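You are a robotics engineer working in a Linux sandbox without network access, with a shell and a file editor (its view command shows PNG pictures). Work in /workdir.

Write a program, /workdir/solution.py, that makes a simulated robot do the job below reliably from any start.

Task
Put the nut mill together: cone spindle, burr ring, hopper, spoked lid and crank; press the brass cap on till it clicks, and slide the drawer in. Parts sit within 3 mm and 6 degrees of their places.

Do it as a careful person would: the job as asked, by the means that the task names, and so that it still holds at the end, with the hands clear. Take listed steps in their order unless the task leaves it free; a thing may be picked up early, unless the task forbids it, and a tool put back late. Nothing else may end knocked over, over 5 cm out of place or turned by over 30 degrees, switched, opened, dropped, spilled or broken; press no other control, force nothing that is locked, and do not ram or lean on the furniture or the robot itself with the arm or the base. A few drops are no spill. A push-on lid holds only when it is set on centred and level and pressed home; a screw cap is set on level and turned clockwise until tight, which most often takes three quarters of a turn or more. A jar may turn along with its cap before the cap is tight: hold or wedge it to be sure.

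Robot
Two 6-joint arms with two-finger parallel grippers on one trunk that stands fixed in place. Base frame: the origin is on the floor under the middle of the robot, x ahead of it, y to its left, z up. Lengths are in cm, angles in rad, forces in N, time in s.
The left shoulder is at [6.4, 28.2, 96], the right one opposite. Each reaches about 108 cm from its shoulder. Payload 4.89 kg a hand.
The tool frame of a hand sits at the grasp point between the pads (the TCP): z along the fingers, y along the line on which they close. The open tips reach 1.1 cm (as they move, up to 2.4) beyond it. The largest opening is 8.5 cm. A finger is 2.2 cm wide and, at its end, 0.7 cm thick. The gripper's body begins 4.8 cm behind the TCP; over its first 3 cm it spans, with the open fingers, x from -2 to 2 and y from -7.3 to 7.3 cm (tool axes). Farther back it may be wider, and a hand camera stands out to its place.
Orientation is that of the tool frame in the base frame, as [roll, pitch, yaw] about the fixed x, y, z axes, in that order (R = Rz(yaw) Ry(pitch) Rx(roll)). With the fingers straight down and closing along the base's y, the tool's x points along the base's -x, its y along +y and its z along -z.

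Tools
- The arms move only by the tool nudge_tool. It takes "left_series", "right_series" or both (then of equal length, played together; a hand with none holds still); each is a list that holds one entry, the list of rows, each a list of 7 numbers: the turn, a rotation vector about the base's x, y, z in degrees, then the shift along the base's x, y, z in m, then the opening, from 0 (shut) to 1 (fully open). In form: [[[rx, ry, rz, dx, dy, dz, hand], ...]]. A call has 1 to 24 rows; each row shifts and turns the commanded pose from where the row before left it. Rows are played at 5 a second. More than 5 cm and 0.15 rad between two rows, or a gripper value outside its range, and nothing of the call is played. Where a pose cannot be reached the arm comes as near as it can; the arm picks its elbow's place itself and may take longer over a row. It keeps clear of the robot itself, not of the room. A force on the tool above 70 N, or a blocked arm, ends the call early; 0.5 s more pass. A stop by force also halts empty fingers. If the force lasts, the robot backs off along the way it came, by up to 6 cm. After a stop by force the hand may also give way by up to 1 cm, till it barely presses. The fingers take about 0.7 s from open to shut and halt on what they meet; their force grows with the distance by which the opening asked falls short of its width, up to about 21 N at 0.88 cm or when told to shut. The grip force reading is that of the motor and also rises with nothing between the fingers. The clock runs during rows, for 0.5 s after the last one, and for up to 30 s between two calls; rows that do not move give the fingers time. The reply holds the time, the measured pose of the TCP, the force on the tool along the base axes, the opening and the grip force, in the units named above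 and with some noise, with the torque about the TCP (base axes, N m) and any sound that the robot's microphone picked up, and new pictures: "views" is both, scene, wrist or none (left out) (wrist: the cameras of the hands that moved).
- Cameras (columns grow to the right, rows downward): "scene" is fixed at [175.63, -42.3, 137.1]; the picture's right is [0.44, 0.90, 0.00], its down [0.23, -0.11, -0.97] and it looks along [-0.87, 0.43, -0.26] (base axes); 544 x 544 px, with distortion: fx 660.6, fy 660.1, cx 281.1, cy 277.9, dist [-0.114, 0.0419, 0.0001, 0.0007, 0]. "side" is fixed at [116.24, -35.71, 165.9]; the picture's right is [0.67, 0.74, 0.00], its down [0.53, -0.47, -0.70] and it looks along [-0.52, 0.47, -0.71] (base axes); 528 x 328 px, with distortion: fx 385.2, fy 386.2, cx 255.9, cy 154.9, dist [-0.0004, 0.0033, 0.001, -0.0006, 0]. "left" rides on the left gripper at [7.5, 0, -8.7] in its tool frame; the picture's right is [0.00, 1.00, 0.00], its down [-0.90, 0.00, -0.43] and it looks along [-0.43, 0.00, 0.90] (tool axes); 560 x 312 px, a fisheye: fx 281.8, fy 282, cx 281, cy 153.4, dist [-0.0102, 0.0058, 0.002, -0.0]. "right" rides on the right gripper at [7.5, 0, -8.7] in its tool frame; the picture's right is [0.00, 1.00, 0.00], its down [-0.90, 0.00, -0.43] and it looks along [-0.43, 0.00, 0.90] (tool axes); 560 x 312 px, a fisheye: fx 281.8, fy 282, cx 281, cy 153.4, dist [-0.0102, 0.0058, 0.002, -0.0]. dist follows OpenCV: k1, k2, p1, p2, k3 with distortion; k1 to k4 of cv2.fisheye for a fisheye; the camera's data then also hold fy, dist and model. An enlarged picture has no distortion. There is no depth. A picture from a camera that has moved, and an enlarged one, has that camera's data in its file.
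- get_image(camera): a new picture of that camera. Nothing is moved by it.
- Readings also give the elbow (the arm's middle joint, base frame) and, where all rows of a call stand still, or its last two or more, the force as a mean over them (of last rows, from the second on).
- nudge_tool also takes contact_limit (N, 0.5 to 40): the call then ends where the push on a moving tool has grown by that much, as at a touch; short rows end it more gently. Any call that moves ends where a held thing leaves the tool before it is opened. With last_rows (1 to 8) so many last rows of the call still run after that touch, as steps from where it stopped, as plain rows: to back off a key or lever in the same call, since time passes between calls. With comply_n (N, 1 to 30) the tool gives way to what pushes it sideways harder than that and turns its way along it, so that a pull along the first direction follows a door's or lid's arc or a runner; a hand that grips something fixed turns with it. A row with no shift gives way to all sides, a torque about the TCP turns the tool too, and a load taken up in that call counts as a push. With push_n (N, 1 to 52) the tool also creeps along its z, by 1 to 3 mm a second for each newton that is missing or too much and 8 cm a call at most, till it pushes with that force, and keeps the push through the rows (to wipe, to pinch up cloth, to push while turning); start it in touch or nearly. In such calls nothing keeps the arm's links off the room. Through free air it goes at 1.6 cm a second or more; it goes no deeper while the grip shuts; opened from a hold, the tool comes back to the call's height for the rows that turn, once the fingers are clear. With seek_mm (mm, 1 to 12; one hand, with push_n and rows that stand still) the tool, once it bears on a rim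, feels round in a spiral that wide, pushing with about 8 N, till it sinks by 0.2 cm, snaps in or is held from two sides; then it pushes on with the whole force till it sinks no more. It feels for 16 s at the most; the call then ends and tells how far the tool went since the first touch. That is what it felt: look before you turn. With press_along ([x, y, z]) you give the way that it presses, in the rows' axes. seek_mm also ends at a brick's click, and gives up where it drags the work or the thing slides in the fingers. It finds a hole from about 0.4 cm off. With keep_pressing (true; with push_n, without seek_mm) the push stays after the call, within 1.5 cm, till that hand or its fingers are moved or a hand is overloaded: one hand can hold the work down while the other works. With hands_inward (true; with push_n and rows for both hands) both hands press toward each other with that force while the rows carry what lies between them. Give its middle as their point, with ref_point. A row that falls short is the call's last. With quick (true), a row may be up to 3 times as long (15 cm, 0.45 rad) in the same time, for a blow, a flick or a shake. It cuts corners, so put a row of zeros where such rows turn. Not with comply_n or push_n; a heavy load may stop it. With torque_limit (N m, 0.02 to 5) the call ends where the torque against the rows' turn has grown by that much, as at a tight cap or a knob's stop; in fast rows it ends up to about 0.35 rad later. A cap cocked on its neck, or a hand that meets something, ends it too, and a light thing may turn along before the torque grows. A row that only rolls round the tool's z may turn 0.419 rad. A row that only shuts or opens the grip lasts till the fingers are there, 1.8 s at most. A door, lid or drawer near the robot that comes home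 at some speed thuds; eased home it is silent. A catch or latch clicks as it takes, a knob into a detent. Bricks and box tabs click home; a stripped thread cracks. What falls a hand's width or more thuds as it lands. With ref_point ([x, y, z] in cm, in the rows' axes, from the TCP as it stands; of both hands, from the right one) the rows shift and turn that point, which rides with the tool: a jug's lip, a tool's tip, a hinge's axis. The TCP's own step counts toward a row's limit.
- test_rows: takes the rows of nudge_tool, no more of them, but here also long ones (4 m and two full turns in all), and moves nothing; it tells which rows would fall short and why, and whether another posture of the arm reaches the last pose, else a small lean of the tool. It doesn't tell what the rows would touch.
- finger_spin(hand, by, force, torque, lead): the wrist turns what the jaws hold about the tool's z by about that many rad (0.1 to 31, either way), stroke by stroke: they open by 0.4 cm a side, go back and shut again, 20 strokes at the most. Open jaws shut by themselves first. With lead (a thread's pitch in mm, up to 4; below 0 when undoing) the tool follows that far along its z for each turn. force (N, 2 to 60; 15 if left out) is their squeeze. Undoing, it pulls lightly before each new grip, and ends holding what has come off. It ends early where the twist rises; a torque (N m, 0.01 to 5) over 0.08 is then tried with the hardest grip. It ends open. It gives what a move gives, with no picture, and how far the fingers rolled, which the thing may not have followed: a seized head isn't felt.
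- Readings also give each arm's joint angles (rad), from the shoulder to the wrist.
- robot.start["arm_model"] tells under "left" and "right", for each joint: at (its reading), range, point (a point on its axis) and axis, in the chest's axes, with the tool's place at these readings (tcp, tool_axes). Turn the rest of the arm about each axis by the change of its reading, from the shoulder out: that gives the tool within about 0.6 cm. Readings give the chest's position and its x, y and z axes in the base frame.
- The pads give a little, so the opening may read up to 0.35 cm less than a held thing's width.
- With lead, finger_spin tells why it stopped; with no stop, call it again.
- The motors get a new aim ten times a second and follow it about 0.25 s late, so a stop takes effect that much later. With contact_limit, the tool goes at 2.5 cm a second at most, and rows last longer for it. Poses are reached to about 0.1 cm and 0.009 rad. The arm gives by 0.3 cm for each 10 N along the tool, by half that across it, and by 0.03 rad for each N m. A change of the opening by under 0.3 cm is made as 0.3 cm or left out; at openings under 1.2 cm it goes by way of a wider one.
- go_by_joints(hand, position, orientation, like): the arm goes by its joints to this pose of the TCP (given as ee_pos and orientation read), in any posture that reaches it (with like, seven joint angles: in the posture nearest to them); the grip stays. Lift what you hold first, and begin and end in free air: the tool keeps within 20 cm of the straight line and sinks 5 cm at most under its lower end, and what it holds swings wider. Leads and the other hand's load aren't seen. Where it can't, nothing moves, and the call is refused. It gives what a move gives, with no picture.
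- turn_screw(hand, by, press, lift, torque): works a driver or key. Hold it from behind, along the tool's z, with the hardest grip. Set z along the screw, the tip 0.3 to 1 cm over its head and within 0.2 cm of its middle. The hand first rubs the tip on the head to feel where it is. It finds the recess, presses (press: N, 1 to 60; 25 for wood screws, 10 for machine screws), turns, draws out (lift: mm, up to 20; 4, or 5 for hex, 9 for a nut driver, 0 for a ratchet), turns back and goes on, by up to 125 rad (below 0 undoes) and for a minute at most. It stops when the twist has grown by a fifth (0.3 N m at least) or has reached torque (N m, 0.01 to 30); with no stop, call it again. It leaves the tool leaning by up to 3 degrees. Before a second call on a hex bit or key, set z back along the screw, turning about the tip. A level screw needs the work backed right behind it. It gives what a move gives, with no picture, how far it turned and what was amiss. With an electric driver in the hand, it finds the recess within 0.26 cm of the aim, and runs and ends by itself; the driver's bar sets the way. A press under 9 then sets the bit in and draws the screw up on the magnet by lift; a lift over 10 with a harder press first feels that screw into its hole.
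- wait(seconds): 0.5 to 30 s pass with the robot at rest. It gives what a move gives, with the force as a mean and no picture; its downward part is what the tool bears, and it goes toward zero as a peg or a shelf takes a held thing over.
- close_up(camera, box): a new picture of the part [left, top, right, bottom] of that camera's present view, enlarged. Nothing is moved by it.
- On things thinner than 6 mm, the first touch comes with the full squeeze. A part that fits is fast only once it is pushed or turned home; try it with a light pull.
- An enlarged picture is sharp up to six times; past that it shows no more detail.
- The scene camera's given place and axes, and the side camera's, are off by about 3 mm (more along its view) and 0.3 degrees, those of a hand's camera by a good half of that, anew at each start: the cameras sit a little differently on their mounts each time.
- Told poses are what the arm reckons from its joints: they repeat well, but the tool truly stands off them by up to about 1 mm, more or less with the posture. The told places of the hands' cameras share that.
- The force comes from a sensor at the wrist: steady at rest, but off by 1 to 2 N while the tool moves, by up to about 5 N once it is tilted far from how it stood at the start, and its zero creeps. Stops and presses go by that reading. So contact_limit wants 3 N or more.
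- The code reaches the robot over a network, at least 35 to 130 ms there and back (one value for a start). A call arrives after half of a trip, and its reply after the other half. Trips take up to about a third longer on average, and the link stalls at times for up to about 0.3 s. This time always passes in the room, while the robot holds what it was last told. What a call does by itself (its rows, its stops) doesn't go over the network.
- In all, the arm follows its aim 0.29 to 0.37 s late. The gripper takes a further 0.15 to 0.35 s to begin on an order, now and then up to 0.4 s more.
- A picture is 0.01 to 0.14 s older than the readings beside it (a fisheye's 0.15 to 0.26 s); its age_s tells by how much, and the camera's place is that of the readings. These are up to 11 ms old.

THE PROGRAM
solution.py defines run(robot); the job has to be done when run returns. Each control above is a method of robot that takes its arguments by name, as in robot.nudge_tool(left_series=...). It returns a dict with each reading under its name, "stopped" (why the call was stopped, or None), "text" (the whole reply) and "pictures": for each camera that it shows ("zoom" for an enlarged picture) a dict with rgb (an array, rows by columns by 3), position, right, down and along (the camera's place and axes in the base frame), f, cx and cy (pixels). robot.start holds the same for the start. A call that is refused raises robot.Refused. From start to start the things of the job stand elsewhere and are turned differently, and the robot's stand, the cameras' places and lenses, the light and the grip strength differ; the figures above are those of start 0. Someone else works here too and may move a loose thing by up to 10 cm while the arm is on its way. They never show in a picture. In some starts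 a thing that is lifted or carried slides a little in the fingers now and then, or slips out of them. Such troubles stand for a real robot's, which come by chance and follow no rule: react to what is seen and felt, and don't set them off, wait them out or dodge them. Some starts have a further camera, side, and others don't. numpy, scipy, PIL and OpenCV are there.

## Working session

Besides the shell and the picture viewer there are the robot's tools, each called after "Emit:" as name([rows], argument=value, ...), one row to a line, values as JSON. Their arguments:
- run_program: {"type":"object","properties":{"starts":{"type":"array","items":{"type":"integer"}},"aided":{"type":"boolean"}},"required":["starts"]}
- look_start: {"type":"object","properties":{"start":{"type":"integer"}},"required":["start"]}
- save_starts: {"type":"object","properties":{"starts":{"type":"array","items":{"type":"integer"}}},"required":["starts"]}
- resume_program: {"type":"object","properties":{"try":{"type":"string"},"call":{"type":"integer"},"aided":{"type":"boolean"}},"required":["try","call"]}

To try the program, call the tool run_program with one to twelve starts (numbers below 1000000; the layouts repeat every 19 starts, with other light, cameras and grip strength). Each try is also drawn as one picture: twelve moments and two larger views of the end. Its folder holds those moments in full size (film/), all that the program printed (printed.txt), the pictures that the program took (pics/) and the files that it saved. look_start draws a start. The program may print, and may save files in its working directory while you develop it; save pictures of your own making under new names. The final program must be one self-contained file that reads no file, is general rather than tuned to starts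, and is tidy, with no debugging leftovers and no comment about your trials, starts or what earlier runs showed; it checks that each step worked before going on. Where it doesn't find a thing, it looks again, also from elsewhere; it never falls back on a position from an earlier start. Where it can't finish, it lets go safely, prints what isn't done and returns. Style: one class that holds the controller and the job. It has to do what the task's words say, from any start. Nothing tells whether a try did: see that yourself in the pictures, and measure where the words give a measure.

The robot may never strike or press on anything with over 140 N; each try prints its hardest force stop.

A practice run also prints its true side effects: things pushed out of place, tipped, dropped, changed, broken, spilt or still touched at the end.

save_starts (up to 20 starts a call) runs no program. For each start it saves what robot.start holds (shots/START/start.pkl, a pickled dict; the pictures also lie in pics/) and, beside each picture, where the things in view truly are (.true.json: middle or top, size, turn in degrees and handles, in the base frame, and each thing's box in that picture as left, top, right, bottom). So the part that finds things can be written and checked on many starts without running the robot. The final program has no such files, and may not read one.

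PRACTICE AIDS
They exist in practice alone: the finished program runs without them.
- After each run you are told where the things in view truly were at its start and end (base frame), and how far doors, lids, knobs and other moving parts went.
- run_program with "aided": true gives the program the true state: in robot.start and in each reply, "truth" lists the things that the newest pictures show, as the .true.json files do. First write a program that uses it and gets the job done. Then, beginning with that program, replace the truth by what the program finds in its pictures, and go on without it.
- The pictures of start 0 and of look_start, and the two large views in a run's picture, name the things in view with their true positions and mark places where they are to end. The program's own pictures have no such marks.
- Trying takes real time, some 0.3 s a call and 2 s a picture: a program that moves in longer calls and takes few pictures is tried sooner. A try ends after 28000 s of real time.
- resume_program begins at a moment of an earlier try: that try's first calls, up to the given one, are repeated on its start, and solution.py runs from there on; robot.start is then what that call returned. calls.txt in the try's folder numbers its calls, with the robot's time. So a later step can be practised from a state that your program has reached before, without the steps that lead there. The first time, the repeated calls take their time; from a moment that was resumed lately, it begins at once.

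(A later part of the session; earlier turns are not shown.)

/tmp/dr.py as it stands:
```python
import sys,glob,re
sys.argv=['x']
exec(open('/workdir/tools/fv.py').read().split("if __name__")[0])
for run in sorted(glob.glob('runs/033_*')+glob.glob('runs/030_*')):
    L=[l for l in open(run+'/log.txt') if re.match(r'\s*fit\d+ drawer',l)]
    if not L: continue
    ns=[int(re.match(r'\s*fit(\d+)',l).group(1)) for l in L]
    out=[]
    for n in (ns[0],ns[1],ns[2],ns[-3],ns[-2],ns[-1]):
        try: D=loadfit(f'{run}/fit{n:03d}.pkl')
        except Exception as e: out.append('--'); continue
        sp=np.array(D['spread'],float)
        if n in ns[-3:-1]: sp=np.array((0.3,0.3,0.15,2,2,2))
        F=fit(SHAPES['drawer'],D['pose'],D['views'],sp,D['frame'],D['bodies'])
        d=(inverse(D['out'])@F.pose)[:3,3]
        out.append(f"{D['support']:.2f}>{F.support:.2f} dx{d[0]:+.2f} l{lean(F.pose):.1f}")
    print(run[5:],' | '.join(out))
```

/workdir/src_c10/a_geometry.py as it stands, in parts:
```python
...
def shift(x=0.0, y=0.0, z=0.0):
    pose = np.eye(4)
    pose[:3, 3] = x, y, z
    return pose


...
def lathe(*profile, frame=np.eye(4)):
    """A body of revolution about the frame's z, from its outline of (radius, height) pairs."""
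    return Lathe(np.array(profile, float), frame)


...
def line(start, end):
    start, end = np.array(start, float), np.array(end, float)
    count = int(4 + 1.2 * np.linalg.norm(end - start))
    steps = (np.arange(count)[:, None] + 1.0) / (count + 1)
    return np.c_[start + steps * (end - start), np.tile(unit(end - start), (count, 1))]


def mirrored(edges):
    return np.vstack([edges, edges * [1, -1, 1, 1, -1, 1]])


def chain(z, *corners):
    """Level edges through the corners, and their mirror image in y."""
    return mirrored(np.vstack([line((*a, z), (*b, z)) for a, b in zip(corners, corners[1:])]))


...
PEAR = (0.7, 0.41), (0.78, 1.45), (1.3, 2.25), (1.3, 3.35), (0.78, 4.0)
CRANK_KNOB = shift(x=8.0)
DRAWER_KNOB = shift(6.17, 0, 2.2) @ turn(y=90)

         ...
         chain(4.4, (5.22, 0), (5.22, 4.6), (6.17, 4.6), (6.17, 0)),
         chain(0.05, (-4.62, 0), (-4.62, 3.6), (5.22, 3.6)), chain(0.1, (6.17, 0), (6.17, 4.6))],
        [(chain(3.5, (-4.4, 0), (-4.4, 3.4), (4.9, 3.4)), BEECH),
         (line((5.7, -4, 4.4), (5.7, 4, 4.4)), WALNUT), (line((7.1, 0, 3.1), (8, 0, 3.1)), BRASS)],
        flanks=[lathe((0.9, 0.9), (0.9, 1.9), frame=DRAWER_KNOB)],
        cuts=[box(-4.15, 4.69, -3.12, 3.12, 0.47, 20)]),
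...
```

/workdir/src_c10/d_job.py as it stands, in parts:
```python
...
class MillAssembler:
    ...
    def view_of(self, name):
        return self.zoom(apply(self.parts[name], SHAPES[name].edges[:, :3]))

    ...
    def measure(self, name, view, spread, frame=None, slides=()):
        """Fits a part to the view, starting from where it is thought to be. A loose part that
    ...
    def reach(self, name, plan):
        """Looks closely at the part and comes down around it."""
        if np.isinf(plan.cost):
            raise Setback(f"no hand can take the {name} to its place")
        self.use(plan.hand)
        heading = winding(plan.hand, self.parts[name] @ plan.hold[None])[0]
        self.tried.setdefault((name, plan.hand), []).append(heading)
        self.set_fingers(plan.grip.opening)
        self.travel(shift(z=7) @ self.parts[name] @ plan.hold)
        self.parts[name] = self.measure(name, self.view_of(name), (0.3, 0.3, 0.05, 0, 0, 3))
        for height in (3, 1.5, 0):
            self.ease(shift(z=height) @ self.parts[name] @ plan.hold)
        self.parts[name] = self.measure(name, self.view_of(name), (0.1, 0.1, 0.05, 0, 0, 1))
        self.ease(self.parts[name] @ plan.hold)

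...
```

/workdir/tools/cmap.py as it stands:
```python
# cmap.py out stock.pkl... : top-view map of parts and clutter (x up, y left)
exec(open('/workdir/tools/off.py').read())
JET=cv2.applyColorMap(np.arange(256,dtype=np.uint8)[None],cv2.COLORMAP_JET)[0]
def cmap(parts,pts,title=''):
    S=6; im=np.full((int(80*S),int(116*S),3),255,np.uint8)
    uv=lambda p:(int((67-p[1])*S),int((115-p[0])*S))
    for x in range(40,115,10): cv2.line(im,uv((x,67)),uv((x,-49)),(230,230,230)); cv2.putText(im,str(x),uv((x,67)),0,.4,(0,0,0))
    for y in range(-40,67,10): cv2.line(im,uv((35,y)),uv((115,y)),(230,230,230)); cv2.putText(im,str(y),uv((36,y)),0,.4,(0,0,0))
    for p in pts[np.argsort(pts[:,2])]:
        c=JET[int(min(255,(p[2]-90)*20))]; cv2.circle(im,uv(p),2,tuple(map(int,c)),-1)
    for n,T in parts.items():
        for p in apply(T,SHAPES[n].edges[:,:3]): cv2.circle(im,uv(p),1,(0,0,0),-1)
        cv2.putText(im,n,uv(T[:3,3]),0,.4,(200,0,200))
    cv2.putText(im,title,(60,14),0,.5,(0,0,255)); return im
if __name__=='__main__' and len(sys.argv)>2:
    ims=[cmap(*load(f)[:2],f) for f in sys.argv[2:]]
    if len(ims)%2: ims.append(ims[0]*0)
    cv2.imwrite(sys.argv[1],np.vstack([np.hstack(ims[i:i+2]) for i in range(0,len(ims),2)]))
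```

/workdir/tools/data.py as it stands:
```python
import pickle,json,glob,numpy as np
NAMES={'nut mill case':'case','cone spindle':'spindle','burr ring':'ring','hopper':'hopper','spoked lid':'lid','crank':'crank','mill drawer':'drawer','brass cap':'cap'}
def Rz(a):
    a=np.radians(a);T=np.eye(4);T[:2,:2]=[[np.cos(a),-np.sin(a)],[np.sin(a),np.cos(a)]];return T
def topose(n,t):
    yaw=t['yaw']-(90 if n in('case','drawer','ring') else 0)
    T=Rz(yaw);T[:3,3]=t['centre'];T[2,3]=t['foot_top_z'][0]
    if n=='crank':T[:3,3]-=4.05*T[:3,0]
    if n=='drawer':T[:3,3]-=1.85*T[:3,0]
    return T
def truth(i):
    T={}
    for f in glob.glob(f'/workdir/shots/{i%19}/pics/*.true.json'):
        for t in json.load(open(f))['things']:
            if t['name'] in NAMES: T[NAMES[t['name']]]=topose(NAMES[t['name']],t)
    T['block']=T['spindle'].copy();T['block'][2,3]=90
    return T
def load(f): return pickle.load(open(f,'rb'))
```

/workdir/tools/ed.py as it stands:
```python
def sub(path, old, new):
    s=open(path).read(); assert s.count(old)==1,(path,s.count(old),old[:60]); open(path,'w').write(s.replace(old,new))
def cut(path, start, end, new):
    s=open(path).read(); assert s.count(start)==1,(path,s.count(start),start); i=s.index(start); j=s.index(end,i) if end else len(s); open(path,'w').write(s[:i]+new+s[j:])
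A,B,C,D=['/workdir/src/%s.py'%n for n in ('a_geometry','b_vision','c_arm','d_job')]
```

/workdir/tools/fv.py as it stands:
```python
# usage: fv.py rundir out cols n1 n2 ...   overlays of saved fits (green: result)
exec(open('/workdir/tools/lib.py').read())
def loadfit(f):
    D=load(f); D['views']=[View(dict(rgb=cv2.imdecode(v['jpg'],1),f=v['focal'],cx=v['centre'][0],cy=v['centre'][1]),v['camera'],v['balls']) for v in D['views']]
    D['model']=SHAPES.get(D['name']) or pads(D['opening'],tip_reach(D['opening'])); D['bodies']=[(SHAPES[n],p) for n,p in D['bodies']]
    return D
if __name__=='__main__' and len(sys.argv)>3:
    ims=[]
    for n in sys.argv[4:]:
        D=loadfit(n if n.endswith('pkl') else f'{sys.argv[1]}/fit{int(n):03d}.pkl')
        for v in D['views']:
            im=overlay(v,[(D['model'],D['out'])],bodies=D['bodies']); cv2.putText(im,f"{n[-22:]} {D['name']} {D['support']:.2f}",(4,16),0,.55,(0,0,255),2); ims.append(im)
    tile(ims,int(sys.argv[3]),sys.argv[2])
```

```bash
cd /workdir; cat > /tmp/e.py <<'EOF'
exec(open('/workdir/tools/ed.py').read())
sub(A,"CRANK_KNOB = shift(x=8.0)\n","BARREL = (0.78, 0.76), (0.91, 0.95), (0.91, 2.0), (0.63, 2.3)\nCRANK_KNOB = shift(x=8.0)\n")
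sub(A,"""chain(0.05, (-4.62, 0), (-4.62, 3.6), (5.22, 3.6)), chain(0.1, (6.17, 0), (6.17, 4.6))],""",
"""chain(0.05, (-4.62, 0), (-4.62, 3.6), (5.22, 3.6)), chain(0.1, (6.17, 0), (6.17, 4.6)),
         mirrored(line((6.17, 4.6, 0.1), (6.17, 4.6, 4.4)))],""")
sub(A,"flanks=[lathe((0.9, 0.9), (0.9, 1.9), frame=DRAWER_KNOB)],","flanks=[lathe((0, 0.75), *BARREL, (0, 2.31), frame=DRAWER_KNOB)],")
EOF
python3 /tmp/e.py; cat tools/lib.py | head -30; timeout 500 python3 -u /tmp/dr.py
```

```text
import sys,time; sys.path.insert(0,'/workdir/tools')
from data import *
for f in ('a_geometry','b_vision','c_arm'): exec(open(f'/workdir/src/{f}.py').read())
np.set_printoptions(precision=2,suppress=True,linewidth=170)
def toolof(L,h):
    T=np.eye(4);T[:3,:3]=Rotation.from_euler('xyz',L[h+'_orientation']).as_matrix();T[:3,3]=L[h+'_ee_pos'];return T
def viewof(f):
    pic,L=load(f);C=np.eye(4);C[:3,:3]=Rotation.from_matrix(np.c_[pic['right'],pic['down'],pic['along']]).as_matrix();C[:3,3]=pic['position']
    h=min(SIDE,key=lambda h:np.linalg.norm(np.array(L[h+'_ee_pos'])-pic['position']))
    return View(pic,C,carried(toolof(L,h)[None],hand_balls(L[h+'_opening']))[0])
def rgb(v): return v.rgb[...,::-1].copy()
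def overlay(v,items,im=None,bodies=()):
    im=rgb(v) if im is None else im
    for m,p in items:
        e=samples_in_view(m,p,v,bodies)
        for u,w in project(v,apply(p,e[:,:3])): cv2.circle(im,(int(round(u*16)),int(round(w*16))),14,(0,255,0),-1,cv2.LINE_AA,4)
    return im
def tile(ims,cols,out,s=1):
    ims=[cv2.resize(i,(560,560)) for i in ims]
    while len(ims)%cols: ims.append(np.zeros_like(ims[0]))
    a=np.vstack([np.hstack(ims[i:i+cols]) for i in range(0,len(ims),cols)])
    cv2.imwrite(out,cv2.resize(a,None,fx=s,fy=s,interpolation=cv2.INTER_AREA))

030_start101 0.97>0.95 dx+0.00 l0.0 | 0.94>0.94 dx+0.00 l0.0 | 0.92>0.92 dx-0.00 l0.1 | 0.61>0.89 dx-0.28 l3.5 | 0.78>0.94 dx-0.34 l3.0 | 0.60>0.86 dx+0.09 l0.0
030_start118 0.97>0.95 dx+0.00 l0.0 | 0.92>0.91 dx-0.00 l0.0 | 0.94>0.92 dx-0.00 l0.9 | 0.70>0.86 dx-0.25 l2.8 | 0.78>0.94 dx-0.32 l2.9 | 0.80>0.85 dx-0.01 l0.0
030_start119 1.00>0.98 dx+0.00 l0.0 | 0.99>0.99 dx+0.00 l0.0 | 0.99>0.99 dx-0.00 l0.4 | 0.76>0.88 dx-0.27 l2.7 | 0.79>0.95 dx-0.33 l3.0 | 0.60>0.84 dx+0.09 l0.0
030_start120 0.96>0.94 dx+0.00 l0.0 | 0.93>0.92 dx+0.00 l0.0 | 0.93>0.93 dx-0.00 l0.1 | 0.74>0.88 dx-0.27 l3.5 | 0.81>0.93 dx-0.33 l2.9 | 0.58>0.86 dx+0.10 l0.0
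030_start121 0.97>0.95 dx+0.00 l0.0 | 0.94>0.93 dx-0.00 l0.0 | 0.89>0.89 dx-0.00 l0.4 | 0.74>0.87 dx-0.24 l2.8 | 0.79>0.93 dx-0.31 l3.1 | 0.92>0.92 dx-0.01 l0.0
030_start122 0.96>0.94 dx+0.00 l0.0 | 0.99>0.99 dx+0.00 l0.0 | 0.99>0.98 dx-0.00 l0.2 | 0.73>0.85 dx-0.26 l3.3 | 0.78>0.93 dx-0.30 l2.7 | 0.81>0.87 dx-0.00 l0.0
030_start123 0.97>0.96 dx+0.00 l0.0 | 0.98>0.96 dx+0.00 l0.0 | 0.98>0.98 dx-0.00 l0.5 | 0.64>0.86 dx-0.32 l3.6 | 0.69>0.91 dx-0.36 l2.7 | 0.80>0.85 dx-0.01 l0.0
030_start124 0.99>0.98 dx+0.00 l0.0 | 0.98>0.97 dx+0.00 l0.0 | 0.92>0.93 dx-0.00 l0.2 | 0.71>0.88 dx-0.24 l2.6 | 0.70>0.92 dx-0.43 l4.0 | 0.81>0.86 dx-0.01 l0.0
033_start105 0.98>0.96 dx+0.00 l0.0 | 0.96>0.97 dx-0.00 l0.0 | 0.97>0.96 dx+0.00 l0.6 | 0.75>0.88 dx-0.27 l2.9 | 0.77>0.92 dx-0.32 l3.0 | 0.73>0.80 dx-0.01 l0.0
033_start125 1.00>1.00 dx+0.00 l0.0 | 0.96>0.95 dx-0.00 l0.0 | 0.96>0.96 dx-0.00 l0.3 | 0.64>0.87 dx-0.36 l4.1 | 0.63>0.93 dx-0.48 l4.4 | 0.73>0.77 dx-0.02 l0.0
033_start126 0.97>0.97 dx-0.00 l0.0 | 0.91>0.92 dx+0.00 l0.0 | 0.89>0.89 dx-0.00 l0.2 | 0.70>0.87 dx-0.30 l3.3 | 0.75>0.96 dx-0.34 l2.7 | 0.99>0.98 dx-0.00 l0.0
033_start127 0.98>0.97 dx+0.00 l0.0 | 0.92>0.92 dx+0.00 l0.0 | 0.93>0.92 dx-0.00 l0.6 | 0.62>0.88 dx-0.29 l3.6 | 0.76>0.94 dx-0.31 l2.8 | 0.76>0.80 dx-0.01 l0.0
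033_start128 0.99>0.98 dx+0.00 l0.0 | 0.98>0.97 dx+0.00 l0.0 | 0.98>0.98 dx-0.00 l0.8 | 0.74>0.90 dx-0.26 l3.5 | 0.82>0.97 dx-0.29 l2.9 | 0.68>0.77 dx-0.13 l0.0
033_start129 0.95>0.95 dx+0.00 l0.0 | 0.96>0.95 dx-0.00 l0.0 | 0.94>0.93 dx-0.00 l0.4 | 0.76>0.84 dx-0.09 l1.0 | 0.82>0.92 dx-0.26 l2.6 | 0.80>0.79 dx-0.04 l0.0
033_start130 1.00>0.98 dx+0.00 l0.0 | 0.99>1.00 dx+0.00 l0.0 | 0.98>0.98 dx-0.00 l0.5 | 0.76>0.92 dx-0.26 l3.3 | 0.78>0.93 dx-0.32 l2.7 | 0.84>0.87 dx-0.01 l0.0
033_start131 0.97>0.95 dx+0.00 l0.0 | 0.94>0.94 dx+0.00 l0.0 | 0.92>0.91 dx-0.00 l0.2 | 0.73>0.86 dx-0.23 l2.6 | 0.80>0.94 dx-0.25 l2.4 | 0.87>0.85 dx-0.05 l0.0
033_start132 0.98>0.96 dx+0.00 l0.0 | 0.91>0.91 dx+0.00 l0.0 | 0.93>0.92 dx-0.00 l0.6 | 0.68>0.89 dx-0.28 l3.5 | 0.74>0.90 dx-0.34 l2.7 | 0.79>0.83 dx-0.01 l0.0
```

```bash
cd /workdir; cat > /tmp/e.py <<'EOF'
exec(open('/workdir/tools/ed.py').read())
sub(D,'''        """Looks closely at the part and comes down around it."""
''','''        """Looks closely at the part and comes down around it. On the mill, it may be tipped."""
''')
sub(D,"""        self.parts[name] = self.measure(name, self.view_of(name), (0.3, 0.3, 0.05, 0, 0, 3))
""","""        tipped = (0.15, 2, 2) if name in self.mounted else (0.05, 0, 0)
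        self.parts[name] = self.measure(name, self.view_of(name), (0.3, 0.3, *tipped, 3))
""")
sub(D,"self.view_of(name), (0.1, 0.1, 0.05, 0, 0, 1))","self.view_of(name), (0.1, 0.1, *tipped, 1))")
EOF
python3 /tmp/e.py; ./dev.sh; rm -f log.txt; cat dev.sh; cat dev/trace.py | head -120
```

```text
#!/bin/bash
cd /workdir; cat src/a_geometry.py src/b_vision.py src/c_arm.py src/d_job.py dev/trace.py "$@" > solution.py; python3 -c "exec(open('solution.py').read())"


import pickle, time, traceback
np.set_printoptions(precision=2, suppress=True, linewidth=170)
NAMES={'nut mill case':'case','cone spindle':'spindle','burr ring':'ring','hopper':'hopper','spoked lid':'lid','crank':'crank','mill drawer':'drawer','brass cap':'cap','spindle block':'block'}
def topose(n,t):
    T=turn(z=t['yaw']-(90 if n in('case','drawer','ring') else 0));T[:3,3]=t['centre'];T[2,3]=t['foot_top_z'][0]
    if n=='crank':T[:3,3]-=4.05*T[:3,0]
    if n=='drawer':T[:3,3]-=1.85*T[:3,0]
    return T
def desc(p): return f"{p[:3,3]} yaw {bearing(p[:3,0]):.1f} lean {lean(p):.1f}"
_fit=fit; LOG=dict(n=0,who=None,on=False)
def fit(model,pose,views,spread,frame=None,bodies=()):
    r=_fit(model,pose,views,spread,frame,bodies)
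    name=next((n for n in SHAPES if SHAPES[n] is model),'other')
    if 'mute' in LOG: LOG['mute'].append(views)
    elif len(views)==5: print(f'   far {name} {r.support:.2f}')
    else:
        LOG['n']+=1
        print(f"   fit{LOG['n']:03d} {name} sup {r.support:.2f} {desc(r.pose)} d {r.pose[:3,3]-pose[:3,3]} r {turn_between(pose,r.pose)}")
        vs=pack(views)
        pickle.dump(dict(name=name,pose=pose,views=vs,spread=spread,frame=frame,bodies=[(next((n for n in SHAPES if SHAPES[n] is m),'other'),p) for m,p in bodies],out=r.pose,support=r.support,tool=LOG['who'].tool(),opening=LOG['who'].readings[LOG['who'].hand+'_opening']),open(f"fit{LOG['n']:03d}.pkl",'wb'))
    return r
def pack(vs): return [dict(camera=v.camera,focal=v.focal,centre=v.centre,balls=v.balls,jpg=cv2.imencode('.png',v.rgb)[1]) for v in vs]
class Traced(MillAssembler):
    def __init__(s,robot):
        super().__init__(robot); LOG['who']=s; s.truth={}; s.note(robot.start)
    def note(s,rep):
        tr=rep.get('truth')
        if tr:
            for t in (tr['things'] if isinstance(tr,dict) else tr):
                if t['name'] in NAMES: s.truth[NAMES[t['name']]]=topose(NAMES[t['name']],t)
    def play(s,tools,**o):
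        h0=s.heard; held=s.held
        try: r=super().play(tools,**o)
        except Setback:
            p=s.tool()@s.in_hand; print(f"!SLIP {held} at {desc(p)} case {s.parts['case'][:2,3] if 'case' in s.parts else ''} heard {s.heard[len(h0):]}"); raise
        L=s.readings; h=s.hand
        if r or 'push_n' in o: print(f"   t{L['time']:.0f} {list(o.values())} stop={r and r[8:].replace('the force on the tool changed by as much as was asked','touch').split(';')[0]} p {s.tool()[:3,3]} off {s.tool()[:3,3]-tools[-1][:3,3]} F {L[h+'_contact_force']} T {L[h+'_wrist_torque']} op {L[h+'_opening']}")
        if r and 'short' in r: print('!SHORT',L['text'][:300].replace('\n',' '),L[h+'_joint angles'],'aim',tools[-1][:3,3],'head',bearing(s.tool()[:3,1])+90,'tilt',np.degrees(np.arcsin(s.tool()[2,0])))
        if s.heard!=h0: print('   >> heard',s.heard)
        return r
    def route(s,goal):
        r=super().route(goal); c,g=s.strain(r)
        if g.min()<0.6: print(f"   ROUTE gap {g.min():.1f} at row {g.argmin()}/{len(r)} held {s.held}")
        return r
    def reach(s,name,p):
        T=s.parts[name]@p.hold; G=p.goal@p.hold
        print(f"PLAN {name} t{s.readings['time']:.0f} {p.hand} head {bearing(T[:3,1])+90:.0f}->{bearing(G[:3,1])+90:.0f} tilt {np.degrees(np.arcsin(T[2,0])):.0f}->{np.degrees(np.arcsin(G[2,0])):.0f} cost {p.cost:.1f} goal {desc(p.goal)}")
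        super().reach(name,p)
    def inspect(s,name,spread):
        super().inspect(name,spread); o=s.off_place(name,DRAWER_HOME if name=='drawer' else SEATS[name].place); print('SEAT',name,o[:3,3],round(lean(o),1))
    def examine(s,name,guess):
        LOG['mute']=[]; r=super().examine(name,guess); got=LOG.pop('mute')
        if got:
            s.ne=getattr(s,'ne',0)+1; pickle.dump(dict(name=name,guess=guess,parts=dict(s.parts),out=r.pose,support=r.support,views=pack(got[0])),open(f'exam{s.ne}.pkl','wb'))
        print('EXAM',getattr(s,'ne',0),name,'guess',desc(guess),'-> %.2f'%r.support,desc(r.pose)); return r
    def survey(s):
        vs=super().survey(); s.ns=getattr(s,'ns',0)+1
        pickle.dump(pack(vs),open(f'survey{s.ns}.pkl','wb')); return vs
    def take_stock(s):
        t=time.process_time()
        try: super().take_stock()
        finally: s.after_stock(t)
    def after_stock(s,t):
        print('STOCK cpu',round(time.process_time()-t,1),'t',s.readings['time'],{h:e[:3,3] for h,e in s.camera_error.items()})
        for n,p in s.parts.items(): print('  ',n,desc(p))
        pickle.dump((s.parts,s.clutter.data,s.camera_error,s.mounted,s.work_area),open(f'stock{s.ns}.pkl','wb'))
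SETBACKS_ALLOWED=4
import builtins
FULL=open('log.txt','w'); BRIEF=[]
def print(*a):
    l=' '.join(map(str,a)); FULL.write(l+'\n'); FULL.flush()
    if l.startswith(('Setback','Not done','Traceback','!')): builtins.print(f"t{LOG['who'].readings['time']:.0f}",l)
def run(robot):
    try: Traced(robot).assemble()
    except Exception: print('Traceback '+traceback.format_exc()[-900:])
    import resource; print('MEM',resource.getrusage(resource.RUSAGE_SELF).ru_maxrss//1024,'cpu',round(time.process_time()))
```

Emit:
run_program(starts=[133,134,135,136,137,138,139,140,141])

```text
start 133: the program ran to its end; ended at 997 s after 426 calls; force stops 0; side effects: none; picture: runs/034_start133/film.png
truly, at the start (base frame, cm): nut mill case middle [77.4, 12.3, 94.2], turned 154.0 degrees; cone spindle middle [80.7, 29.8, 97.1], turned -103.0 degrees; burr ring middle [85.3, -11.2, 91.2], turned 180.0 degrees; hopper middle [71.7, -3.0, 92.7], turned -90.0 degrees; spoked lid middle [70.2, -16.4, 91.3], turned 57.0 degrees; crank middle [71.1, 29.7, 92.0], turned 109.0 degrees; mill drawer middle [74.4, 49.9, 92.2], turned 117.0 degrees; brass cap middle [91.2, 15.7, 90.9], turned 156.0 degrees
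truly, at the end (base frame, cm): nut mill case middle [77.5, 12.1, 94.2], turned -146.0 degrees; cone spindle middle [77.5, 12.1, 101.7], turned -146.0 degrees; burr ring middle [77.6, 12.2, 98.5], turned -146.0 degrees; hopper middle [77.6, 12.2, 101.2], turned -83.0 degrees; spoked lid middle [77.5, 12.1, 104.6], turned 63.0 degrees; crank middle [81.0, 14.5, 107.8], turned 34.0 degrees; mill drawer middle [76.1, 14.3, 93.2], turned -146.0 degrees; brass cap middle [77.6, 12.2, 108.3], turned 145.0 degrees
truly, parts that move: kitchen scale tare button slides from 0 (shut) to 2 (open) mm: -0 at the start, -0 to -0 on the way, -0 at the end
t468 !SLIP crank at [73.27 26.09 90.26] yaw 115.1 lean 1.8 case [77.64 12.04] heard 
t468 Setback: the crank slipped out of the fingers.
t622 !SLIP crank at [73.33 25.83 93.08] yaw 115.2 lean 0.9 case [77.61 12.03] heard 
t622 Setback: the crank slipped out of the fingers.

start 134: the program ran to its end; ended at 599 s after 269 calls; force stops 0; side effects: none; picture: runs/034_start134/film.png
truly, at the start (base frame, cm): nut mill case middle [80.0, 14.3, 94.2], turned -84.0 degrees; cone spindle middle [82.6, 30.9, 97.1], turned -104.0 degrees; burr ring middle [66.4, 19.2, 91.2], turned 50.0 degrees; hopper middle [79.7, -3.1, 92.7], turned 77.0 degrees; spoked lid middle [73.0, -18.2, 91.3], turned -28.0 degrees; crank middle [68.5, 33.0, 92.0], turned 77.0 degrees; mill drawer middle [75.3, 51.5, 92.2], turned 61.0 degrees; brass cap middle [76.5, 37.8, 90.9], turned -138.0 degrees
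truly, at the end (base frame, cm): nut mill case middle [80.0, 14.3, 94.2], turned -84.0 degrees; cone spindle middle [80.0, 14.4, 101.7], turned -83.0 degrees; burr ring middle [80.1, 14.3, 98.5], turned 96.0 degrees; hopper middle [80.1, 14.4, 101.2], turned 83.0 degrees; spoked lid middle [80.0, 14.4, 104.6], turned -19.0 degrees; crank middle [79.5, 18.6, 107.8], turned 97.0 degrees; mill drawer middle [77.5, 14.0, 93.2], turned -84.0 degrees; brass cap middle [80.0, 14.4, 108.3], turned -146.0 degrees
truly, parts that move: kitchen scale tare button slides from 0 (shut) to 2 (open) mm: -0 at the start, -0 to -0 on the way, -0 at the end

start 135: the program ran to its end; ended at 590 s after 276 calls; force stops 0; side effects: none; picture: runs/034_start135/film.png
truly, at the start (base frame, cm): nut mill case middle [76.1, 8.0, 94.2], turned -74.0 degrees; cone spindle middle [84.2, 21.7, 97.1], turned -89.0 degrees; burr ring middle [63.0, -1.8, 91.2], turned -87.0 degrees; hopper middle [83.9, -9.5, 92.7], turned -81.0 degrees; spoked lid middle [69.1, -23.5, 91.3], turned 138.0 degrees; crank middle [91.4, 29.1, 92.0], turned 180.0 degrees; mill drawer middle [70.9, 27.0, 92.2], turned -87.0 degrees; brass cap middle [93.4, 18.1, 90.9], turned 118.0 degrees
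truly, at the end (base frame, cm): nut mill case middle [76.1, 8.0, 94.2], turned -74.0 degrees; cone spindle middle [76.1, 8.0, 101.7], turned -72.0 degrees; burr ring middle [76.1, 8.0, 98.5], turned -74.0 degrees; hopper middle [76.1, 7.9, 101.2], turned -79.0 degrees; spoked lid middle [76.1, 8.0, 104.6], turned 136.0 degrees; crank middle [74.7, 12.0, 107.8], turned 108.0 degrees; mill drawer middle [73.6, 7.3, 93.2], turned -74.0 degrees; brass cap middle [76.1, 8.1, 108.3], turned 121.0 degrees
truly, parts that move: kitchen scale tare button slides from 0 (shut) to 2 (open) mm: -0 at the start, -0 to -0 on the way, -0 at the end

start 136: the program ran to its end; ended at 817 s after 349 calls; force stops 0; side effects: none; picture: runs/034_start136/film.png
truly, at the start (base frame, cm): nut mill case middle [78.4, 19.8, 94.2], turned 173.0 degrees; cone spindle middle [78.6, 33.4, 97.1], turned -107.0 degrees; burr ring middle [67.1, 35.1, 91.2], turned 63.0 degrees; hopper middle [80.0, 3.7, 92.7], turned -61.0 degrees; spoked lid middle [78.0, -12.5, 91.3], turned 2.0 degrees; crank middle [98.3, 33.2, 92.0], turned -68.0 degrees; mill drawer middle [71.0, 46.8, 92.2], turned 86.0 degrees; brass cap middle [62.8, 9.5, 90.9], turned -71.0 degrees
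truly, at the end (base frame, cm): nut mill case middle [76.6, 18.2, 94.2], turned -138.0 degrees; cone spindle middle [76.6, 18.2, 101.7], turned -140.0 degrees; burr ring middle [76.6, 18.2, 98.5], turned 42.0 degrees; hopper middle [76.7, 18.2, 101.2], turned -64.0 degrees; spoked lid middle [76.6, 18.2, 104.6], turned -2.0 degrees; crank middle [73.4, 15.5, 107.8], turned -140.0 degrees; mill drawer middle [74.9, 20.1, 93.2], turned -138.0 degrees; brass cap middle [76.5, 18.1, 108.3], turned -61.0 degrees
truly, parts that move: kitchen scale tare button slides from 0 (shut) to 2 (open) mm: -0 at the start, -0 to -0 on the way, -0 at the end
t245 Setback: the ring is not where it was.

start 137: the program ran to its end; ended at 571 s after 268 calls; force stops 0; side effects: none; picture: runs/034_start137/film.png
truly, at the start (base frame, cm): nut mill case middle [73.7, 7.1, 94.2], turned -82.0 degrees; cone spindle middle [75.3, 24.3, 97.1], turned -113.0 degrees; burr ring middle [60.0, 1.7, 91.2], turned -17.0 degrees; hopper middle [76.3, -11.4, 92.7], turned 35.0 degrees; spoked lid middle [60.7, -10.8, 91.3], turned 77.0 degrees; crank middle [64.9, 43.4, 92.0], turned -77.0 degrees; mill drawer middle [61.1, 24.2, 92.2], turned -172.0 degrees; brass cap middle [86.6, 15.1, 90.9], turned 16.0 degrees
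truly, at the end (base frame, cm): nut mill case middle [73.7, 7.1, 94.2], turned -82.0 degrees; cone spindle middle [73.7, 7.1, 101.7], turned -83.0 degrees; burr ring middle [73.8, 7.1, 98.5], turned -83.0 degrees; hopper middle [73.8, 7.1, 101.2], turned 31.0 degrees; spoked lid middle [73.7, 7.1, 104.6], turned 84.0 degrees; crank middle [74.2, 2.9, 107.8], turned -83.0 degrees; mill drawer middle [71.2, 6.7, 93.2], turned -82.0 degrees; brass cap middle [73.7, 7.0, 108.3], turned 9.0 degrees
truly, parts that move: kitchen scale tare button slides from 0 (shut) to 2 (open) mm: -0 at the start, -0 to -0 on the way, -0 at the end

start 138: the program ran to its end; ended at 651 s after 273 calls; force stops 0; side effects: none; picture: runs/034_start138/film.png
truly, at the start (base frame, cm): nut mill case middle [69.3, 6.2, 94.2], turned -98.0 degrees; cone spindle middle [75.8, 24.8, 97.1], turned -116.0 degrees; burr ring middle [55.6, -4.4, 91.2], turned -62.0 degrees; hopper middle [74.0, -8.4, 92.7], turned -94.0 degrees; spoked lid middle [59.1, -18.2, 91.3], turned -79.0 degrees; crank middle [64.0, 37.6, 92.0], turned -125.0 degrees; mill drawer middle [61.7, 24.8, 92.2], turned 103.0 degrees; brass cap middle [59.0, 9.1, 90.9], turned -111.0 degrees; spindle block middle [75.8, 24.8, 90.9], turned -116.0 degrees; teaspoon middle [83.5, -17.0, 90.7], turned -82.0 degrees
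truly, at the end (base frame, cm): nut mill case middle [69.3, 6.2, 94.2], turned -98.0 degrees; cone spindle middle [69.3, 6.1, 101.7], turned -96.0 degrees; burr ring middle [69.3, 6.2, 98.5], turned -98.0 degrees; hopper middle [69.2, 6.2, 101.2], turned -100.0 degrees; spoked lid middle [69.3, 6.2, 104.6], turned -89.0 degrees; crank middle [68.8, 2.0, 107.8], turned -96.0 degrees; mill drawer middle [66.8, 6.6, 93.2], turned -98.0 degrees; brass cap middle [69.3, 6.1, 108.3], turned -118.0 degrees
truly, parts that move: hanging ring turns from -80 (shut) to 80 (open) degrees: -0 at the start, -0 to -0 on the way, -0 at the end; kitchen scale tare button slides from 0 (shut) to 2 (open) mm: -0 at the start, -0 to -0 on the way, -0 at the end

start 139: the program ran to its end; ended at 1304 s after 506 calls; force stops 0; side effects: none; picture: runs/034_start139/film.png
truly, at the start (base frame, cm): nut mill case middle [82.5, 4.7, 94.2], turned -89.0 degrees; cone spindle middle [83.7, 23.7, 97.1], turned -76.0 degrees; burr ring middle [70.3, -4.0, 91.2], turned 49.0 degrees; hopper middle [87.9, -16.2, 92.7], turned 84.0 degrees; spoked lid middle [73.5, -19.3, 91.3], turned -147.0 degrees; crank middle [78.3, 41.3, 92.0], turned -93.0 degrees; mill drawer middle [70.9, 24.3, 92.2], turned 23.0 degrees; brass cap middle [93.0, 6.9, 90.9], turned 21.0 degrees
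truly, at the end (base frame, cm): nut mill case middle [82.6, 0.3, 94.2], turned -88.0 degrees; cone spindle middle [82.6, 0.2, 101.7], turned -89.0 degrees; burr ring middle [82.6, 0.3, 98.5], turned 91.0 degrees; hopper middle [82.7, 0.3, 101.2], turned 82.0 degrees; spoked lid middle [82.6, 0.2, 104.6], turned -150.0 degrees; crank middle [82.7, -4.0, 107.7], turned -89.0 degrees; mill drawer middle [70.9, 24.3, 92.2], turned 23.0 degrees; brass cap middle [70.5, -4.2, 90.9], turned 114.0 degrees
truly, parts that move: kitchen scale tare button slides from 0 (shut) to 2 (open) mm: -0 at the start, -0 to -0 on the way, -0 at the end
t502 !SLIP cap at [ 87.07   5.27 105.36] yaw -6.4 lean 0.1 case [82.61  0.21] heard thud
t502 Setback: the cap slipped out of the fingers.
t756 Setback: the cap is not to be seen.
t1009 Setback: the cap is not to be seen.
t1280 Setback: the cap did not stay where it was put.
t1304 Not done: mounting the cap, mounting the drawer, shutting the drawer

start 140: the program ran to its end; ended at 800 s after 339 calls; force stops 0; side effects: none; picture: runs/034_start140/film.png
truly, at the start (base frame, cm): nut mill case middle [78.9, 14.5, 94.2], turned -93.0 degrees; cone spindle middle [79.6, 31.3, 97.1], turned -127.0 degrees; burr ring middle [65.6, 5.6, 91.2], turned -63.0 degrees; hopper middle [78.6, -1.9, 92.7], turned -156.0 degrees; spoked lid middle [65.4, -15.7, 91.3], turned 100.0 degrees; crank middle [90.5, 18.8, 92.0], turned -88.0 degrees; mill drawer middle [64.5, 19.3, 92.2], turned -9.0 degrees; brass cap middle [76.5, 38.9, 90.9], turned -51.0 degrees; spindle block middle [79.6, 31.3, 90.9], turned -127.0 degrees
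truly, at the end (base frame, cm): nut mill case middle [78.9, 14.5, 94.2], turned -93.0 degrees; cone spindle middle [78.9, 14.5, 101.7], turned -95.0 degrees; burr ring middle [78.9, 14.6, 98.5], turned -93.0 degrees; hopper middle [78.8, 14.6, 101.2], turned -159.0 degrees; spoked lid middle [78.9, 14.6, 104.6], turned 103.0 degrees; crank middle [78.6, 10.4, 107.8], turned -95.0 degrees; mill drawer middle [76.4, 14.6, 93.2], turned -93.0 degrees; brass cap middle [78.9, 14.5, 108.3], turned -56.0 degrees
truly, parts that move: kitchen scale tare button slides from 0 (shut) to 2 (open) mm: -0 at the start, -0 to -0 on the way, -0 at the end
t338 !SLIP lid at [ 65.29 -15.87  92.92] yaw 9.7 lean 0.0 case [78.85 14.64] heard 
t338 Setback: the lid slipped out of the fingers.

start 141: the program ran to its end; ended at 654 s after 288 calls; force stops 0; side effects: none; picture: runs/034_start141/film.png
truly, at the start (base frame, cm): nut mill case middle [75.7, -3.6, 94.2], turned 93.0 degrees; cone spindle middle [80.5, 15.8, 97.1], turned -61.0 degrees; burr ring middle [61.8, -1.5, 91.2], turned 138.0 degrees; hopper middle [77.8, -21.8, 92.7], turned -17.0 degrees; spoked lid middle [64.1, -18.4, 91.3], turned 170.0 degrees; crank middle [67.1, 25.3, 92.0], turned 124.0 degrees; mill drawer middle [66.2, 11.2, 92.2], turned 97.0 degrees; brass cap middle [59.7, 34.4, 90.9], turned -179.0 degrees
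truly, at the end (base frame, cm): nut mill case middle [75.6, -3.4, 94.2], turned -157.0 degrees; cone spindle middle [75.7, -3.4, 101.7], turned -67.0 degrees; burr ring middle [75.7, -3.4, 98.5], turned -157.0 degrees; hopper middle [75.7, -3.4, 101.2], turned -7.0 degrees; spoked lid middle [75.7, -3.4, 104.6], turned 173.0 degrees; crank middle [71.8, -5.0, 107.8], turned -157.0 degrees; mill drawer middle [74.8, -1.0, 93.2], turned -157.0 degrees; brass cap middle [75.6, -3.4, 108.3], turned 174.0 degrees
truly, parts that move: kitchen scale tare button slides from 0 (shut) to 2 (open) mm: -0 at the start, -0 to -0 on the way, -0 at the end
```

```bash
cd /workdir; awk '/SLIP/{p=1} p' runs/034_start139/log.txt | grep -v "^   far" | cut -c1-220 | head -120
```

```text
!SLIP cap at [ 87.07   5.27 105.36] yaw -6.4 lean 0.1 case [82.61  0.21] heard thud
Setback: the cap slipped out of the fingers.
EXAM 1 cap guess [103.51  15.04  91.8 ] yaw -179.8 lean 178.4 -> 0.55 [103.39  15.04  91.88] yaw -178.2 lean 179.7
EXAM 2 cap guess [97.87 52.24 91.12] yaw -0.2 lean 96.6 -> 0.27 [97.95 52.58 91.45] yaw -4.0 lean 97.8
   ROUTE gap 0.0 at row 25/26 held None
EXAM 3 cap guess [102.72  -1.54  90.41] yaw -0.6 lean 11.4 -> 0.32 [102.04  -1.41  90.96] yaw -11.6 lean 91.0
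EXAM 4 cap guess [ 82.7    0.19 107.62] yaw -178.8 lean 10.6 -> 0.28 [ 81.87   0.36 108.23] yaw -178.4 lean 3.0
STOCK cpu 139.7 t 755.7 {'left': array([0.17, 0.09, 0.06]), 'right': array([ 0.18, -0.02,  0.12])}
   case [82.81  0.25 90.  ] yaw -178.5 lean 0.0
   spindle [82.8   0.23 95.1 ] yaw 0.9 lean 0.2
   ring [82.79  0.24 97.24] yaw -178.5 lean 0.2
   hopper [82.84  0.25 98.5 ] yaw 1.5 lean 0.3
   lid [ 82.87   0.32 103.33] yaw 0.1 lean 0.2
   crank [ 82.78   0.15 106.2 ] yaw -89.3 lean 3.5
   drawer [70.13 25.9  90.  ] yaw -66.4 lean 0.0
   block [83.75 23.56 90.  ] yaw 13.7 lean 0.0
Setback: the cap is not to be seen.
EXAM 5 cap guess [103.46  15.04  91.9 ] yaw -179.7 lean 177.9 -> 0.54 [103.4   15.06  91.83] yaw 178.5 lean 178.8
EXAM 6 cap guess [97.83 52.13 91.17] yaw -0.4 lean 95.8 -> 0.27 [96.36 51.6  91.15] yaw -1.3 lean 89.6
   ROUTE gap -0.8 at row 34/35 held None
EXAM 7 cap guess [101.93  -0.6   91.18] yaw 3.0 lean 91.1 -> 0.33 [102.12  -1.18  91.33] yaw -5.3 lean 105.1
   ROUTE gap -0.9 at row 0/12 held None
EXAM 8 cap guess [ 82.76   0.26 107.65] yaw -178.2 lean 5.0 -> 0.32 [ 81.95   0.57 108.51] yaw -178.7 lean 4.9
STOCK cpu 117.9 t 1008.9 {'left': array([0.17, 0.09, 0.06]), 'right': array([ 0.18, -0.02,  0.12])}
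   case [82.8   0.26 90.  ] yaw -178.4 lean 0.0
   spindle [82.79  0.23 95.1 ] yaw 0.9 lean 0.2
   ring [82.78  0.25 97.24] yaw -178.4 lean 0.2
   hopper [82.83  0.25 98.5 ] yaw 1.6 lean 0.3
   lid [ 82.86   0.32 103.33] yaw 0.2 lean 0.2
   crank [ 82.77   0.15 106.2 ] yaw -89.2 lean 3.5
   drawer [70.16 25.89 90.  ] yaw -66.5 lean 0.0
   block [83.75 23.57 90.  ] yaw 13.7 lean 0.0
Setback: the cap is not to be seen.
EXAM 9 cap guess [103.5   15.03  91.78] yaw -179.8 lean 178.1 -> 0.71 [103.41  15.01  91.83] yaw -179.4 lean 179.1
STOCK cpu 58.1 t 1126.3 {'left': array([0.17, 0.09, 0.06]), 'right': array([ 0.18, -0.02,  0.12])}
   case [82.8   0.29 90.  ] yaw -178.4 lean 0.0
   spindle [82.79  0.27 95.1 ] yaw 1.0 lean 0.2
   ring [82.77  0.28 97.24] yaw -178.4 lean 0.2
   hopper [82.82  0.28 98.5 ] yaw 1.7 lean 0.3
   lid [ 82.86   0.35 103.33] yaw 0.3 lean 0.2
   crank [ 82.77   0.18 106.2 ] yaw -89.1 lean 3.5
   drawer [70.16 25.89 90.  ] yaw -66.6 lean 0.0
   block [83.76 23.56 90.  ] yaw 13.7 lean 0.0
   cap [103.41  15.01  91.83] yaw -179.4 lean 179.1
PLAN cap t1126 left head -44->246 tilt 45->45 cost 28.7 goal [76.31 11.55 91.83] yaw 110.9 lean 179.1
   fit110 cap sup 0.99 [103.35  15.03  91.87] yaw -179.3 lean 179.1 d [-0.06  0.02  0.04] r [-0.   -0.    0.08]
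   fit111 cap sup 0.99 [103.34  15.04  91.93] yaw -179.3 lean 179.1 d [-0.01  0.01  0.05] r [ 0. -0.  0.]
   fit112 cap sup 0.99 [103.29  14.97  94.91] yaw -179.3 lean 175.5 d [-0.07 -0.06  0.  ] r [-2.86 -3.15  0.01]
   fit113 cap sup 0.99 [103.29  14.97  94.91] yaw -179.3 lean 175.1 d [-0.  0.  0.] r [-0.23 -0.28 -0.  ]
   fit114 cap sup 0.97 [76.3  11.63 94.88] yaw 110.6 lean 179.3 d [0.04 0.07 0.03] r [ 0.25 -0.19 -0.04]
   t1182 [4.0] stop=in row 19 (left hand): touch p [76.87 12.52 92.88] off [0.02 0.   7.15] F [0.6, -0.2, 0.1] T [-0.06, 0.04, 0.0] op 2.08
EXAM 10 cap guess [76.34 11.56 91.97] yaw 110.6 lean 179.4 -> 0.74 [76.34 11.65 91.91] yaw 111.1 lean 179.9
PLAN cap t1200 right head 201->125 tilt -45->-45 cost 29.3 goal [70.58 -4.16 91.82] yaw 34.7 lean 179.9
   fit115 cap sup 1.00 [76.38 11.62 91.85] yaw 111.1 lean 179.9 d [ 0.05 -0.04 -0.07] r [-0.  0. -0.]
   fit116 cap sup 1.00 [76.42 11.63 91.76] yaw 111.1 lean 179.9 d [ 0.04  0.01 -0.08] r [ 0.  0. -0.]
   fit117 cap sup 1.00 [76.4  11.78 94.8 ] yaw 111.1 lean 179.9 d [-0.01  0.15  0.02] r [-0.    0.08  0.01]
   fit118 cap sup 0.99 [70.62 -4.17 94.84] yaw 34.4 lean 179.9 d [ 0.   -0.01 -0.02] r [-0.    0.03  0.01]
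   t1263 [4.0] stop=in row 20 (right hand): touch p [69.78 -3.14 92.6 ] off [ 0.   -0.    6.92] F [3.4, -1.0, 2.8] T [0.24, 0.4, -0.19] op 2.04
EXAM 11 cap guess [70.58 -4.16 91.74] yaw 34.4 lean 179.9 -> 0.60 [70.55 -4.1  91.87] yaw 35.0 lean 178.4
Setback: the cap did not stay where it was put.
Not done: mounting the cap, mounting the drawer, shutting the drawer
MEM 440 cpu 542
```

View /workdir/runs/034_start139/film.png

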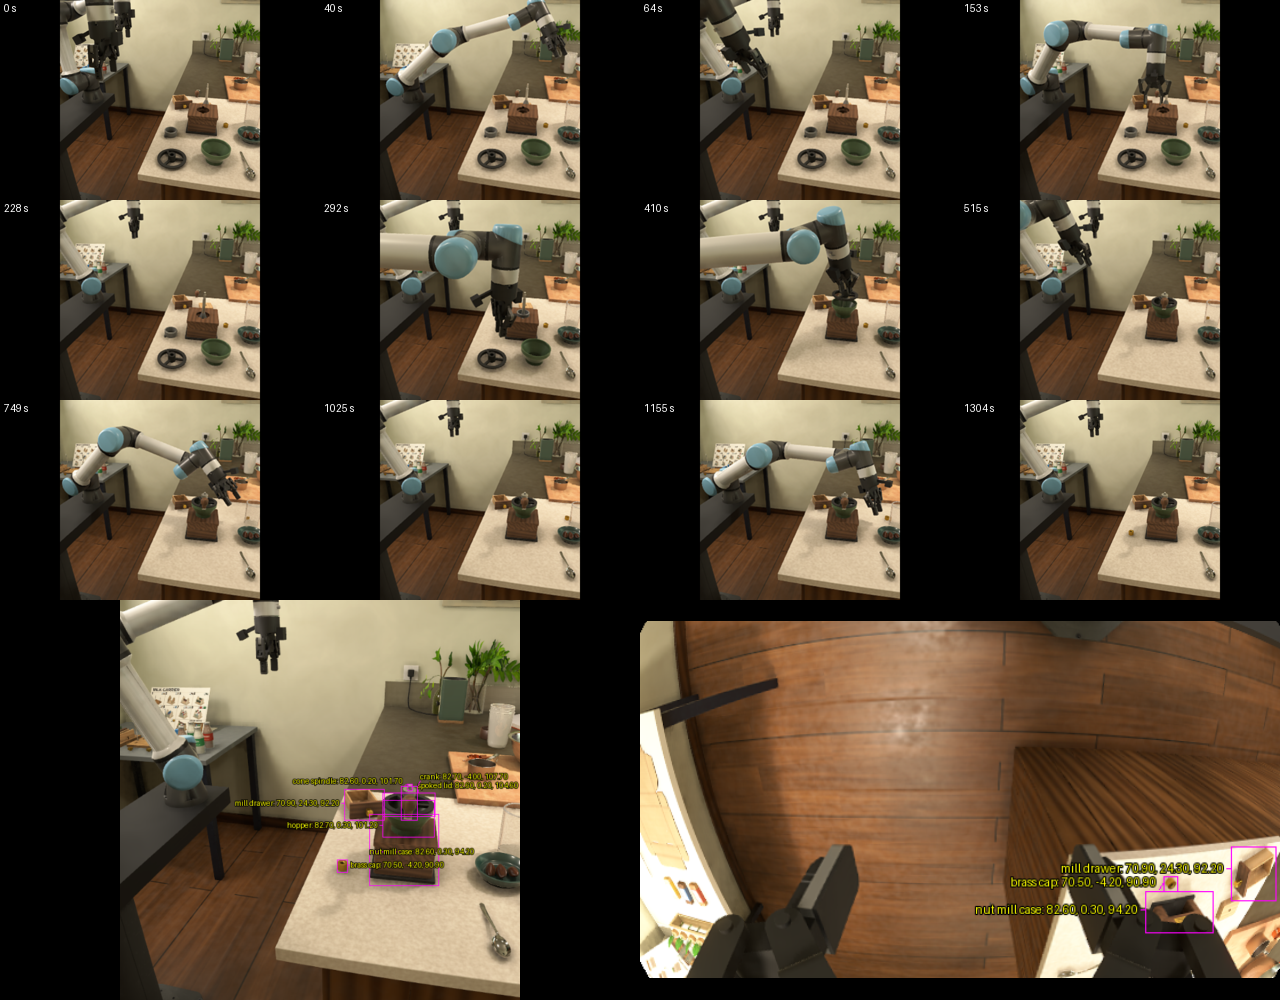

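```bash
cd /workdir; cat tools/ex.py; cat tools/all.py; cat tools/mc.py; python3 tools/ex.py runs/034_start139 /tmp/o.png 1 9 11 2>&1 | tail
```

```text
# ex.py out exam.pkl...
exec(open('/workdir/tools/all.py').read())
ims=[]
for f in sys.argv[2:]:
    d=load(f); vs=unpack(d['views'])
    for v in vs:
        im=overlay(v,[(SHAPES[d['name']],d['out'])],bodies=[(SHAPES[k],p) for k,p in d['parts'].items()]); cv2.putText(im,'%s %.2f'%(f[-22:],d['support']),(5,25),0,.7,(0,0,255),2); ims.append(im)
    ims+=[ims[-1]*0]*(3-len(vs))
tile(ims,3 if len(ims)<7 else 6,sys.argv[1],0.8 if len(ims)<7 else 0.5)
# everything for offline work: exec this
exec(open('/workdir/tools/cmap.py').read().split("if __name__")[0])
def unpack(vs): return [View(dict(rgb=cv2.imdecode(v['jpg'],1),f=v['focal'],cx=v['centre'][0],cy=v['centre'][1]),v['camera'],v['balls']) for v in vs]
def views_of(f): return unpack(load(f))
# mc.py seed n [parts...]: random fallen poses -> does make_ready converge?
exec(open('/workdir/tools/all.py').read())
ST=load('/workdir/tools/stands.pkl')
def show(J,n,p):
    T=J.parts[n]@p.hold; G=p.goal@p.hold
    return f"{p.hand[0]} tilt {np.degrees(np.arcsin(T[2,0]*.99999)):.0f}->{np.degrees(np.arcsin(G[2,0])):.0f} c {p.cost:.1f} ->lean {lean(p.goal):.0f}"
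def scene(L,name,rng,wi=None):
    J=job(L); J.parts=dict(ST[L][0]); J.clutter=cKDTree(ST[L][1]); J.work_area=ST[L][2]
    for n in list(SEATS)[:list(SEATS).index(name)]:
        if n=='crank': J.parts[n]=J.plan_mount(n).goal; J.mounted.append(n)
        else: seat(J,n)
    a,b=J.parts[name][:3,3].copy(),J.parts['case'][:3,3]; R=rests(name); m=SHAPES[name]
    wi=rng.integers(len(R)) if wi is None else wi
    while True:
        p=a+(b-a)*rng.uniform(0,0.9)+rng.normal(0,4,3)
        T=shift(p[0],p[1],90)@turn(z=rng.uniform(0,360))@R[wi][0]
        if J.room_around(apply(T,m.skin),set(J.parts)-{name}).min()>0.1 and not overlap((m,T),J.bodies(name)) and cv2.pointPolygonTest(J.work_area,(p[0],p[1]),True)>-3: break
    J.parts[name]=T; return J
def trial(J,name):
    log=[]
    def relay(n,p):
        log.append('relay '+show(J,n,p))
        if np.isinf(p.cost): raise Setback('inf')
        J.parts[n]=p.goal; log.append(p.cost)
    J.relay=relay
    def shove(n,p):
        log.append('SHOVE '+show(J,n,p)+str((p.goal-J.parts[n])[:2,3]))
        if np.isinf(p.cost): raise Setback('inf')
        J.parts[n]=shift(*(p.goal-J.parts[n])[:3,3]*6/7)@J.parts[n]; log.append(p.cost)
    J.shove=shove
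    try: J.make_ready(name); p=J.plan_mount(name); log.append('mount '+show(J,name,p)); log.append(p.cost)
    except Setback as e: log.append(str(e)); log.append(np.inf)
    return max(x for x in log if not isinstance(x,str)),[x for x in log if isinstance(x,str)]
if __name__=='__main__' and len(sys.argv)>2:
    for k in ([int(x) for x in sys.argv[1].split(',')] if ',' in sys.argv[1] else range(int(sys.argv[1]),int(sys.argv[1])+int(sys.argv[2]))):
        rng=np.random.default_rng(k); names=sys.argv[3:] or list(SEATS); name=names[k%len(names)]; L=int(rng.integers(19))
        J=scene(L,name,rng); T=J.parts[name]; t=time.time()
        gap=J.room_around(apply(T,SHAPES[name].skin),set(J.parts)-{name}).min()
        c,log=trial(J,name)
        print('BAD' if np.isinf(c) else 'hi ' if c>14 else 'ok ',k,L,name,'lean %.0f gap %.1f'%(lean(T),gap),' | '.join(log),'%.0fs'%(time.time()-t))
Traceback (most recent call last):
  File "/workdir/tools/ex.py", line 5, in <module>
    d=load(f); vs=unpack(d['views'])
  File "/workdir/tools/data.py", line 18, in load
    def load(f): return pickle.load(open(f,'rb'))
                        ~~~~~~~~~~~^^^^^^^^^^^^^^
_pickle.UnpicklingError: A load persistent id instruction was encountered, but no persistent_load function was specified.
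```

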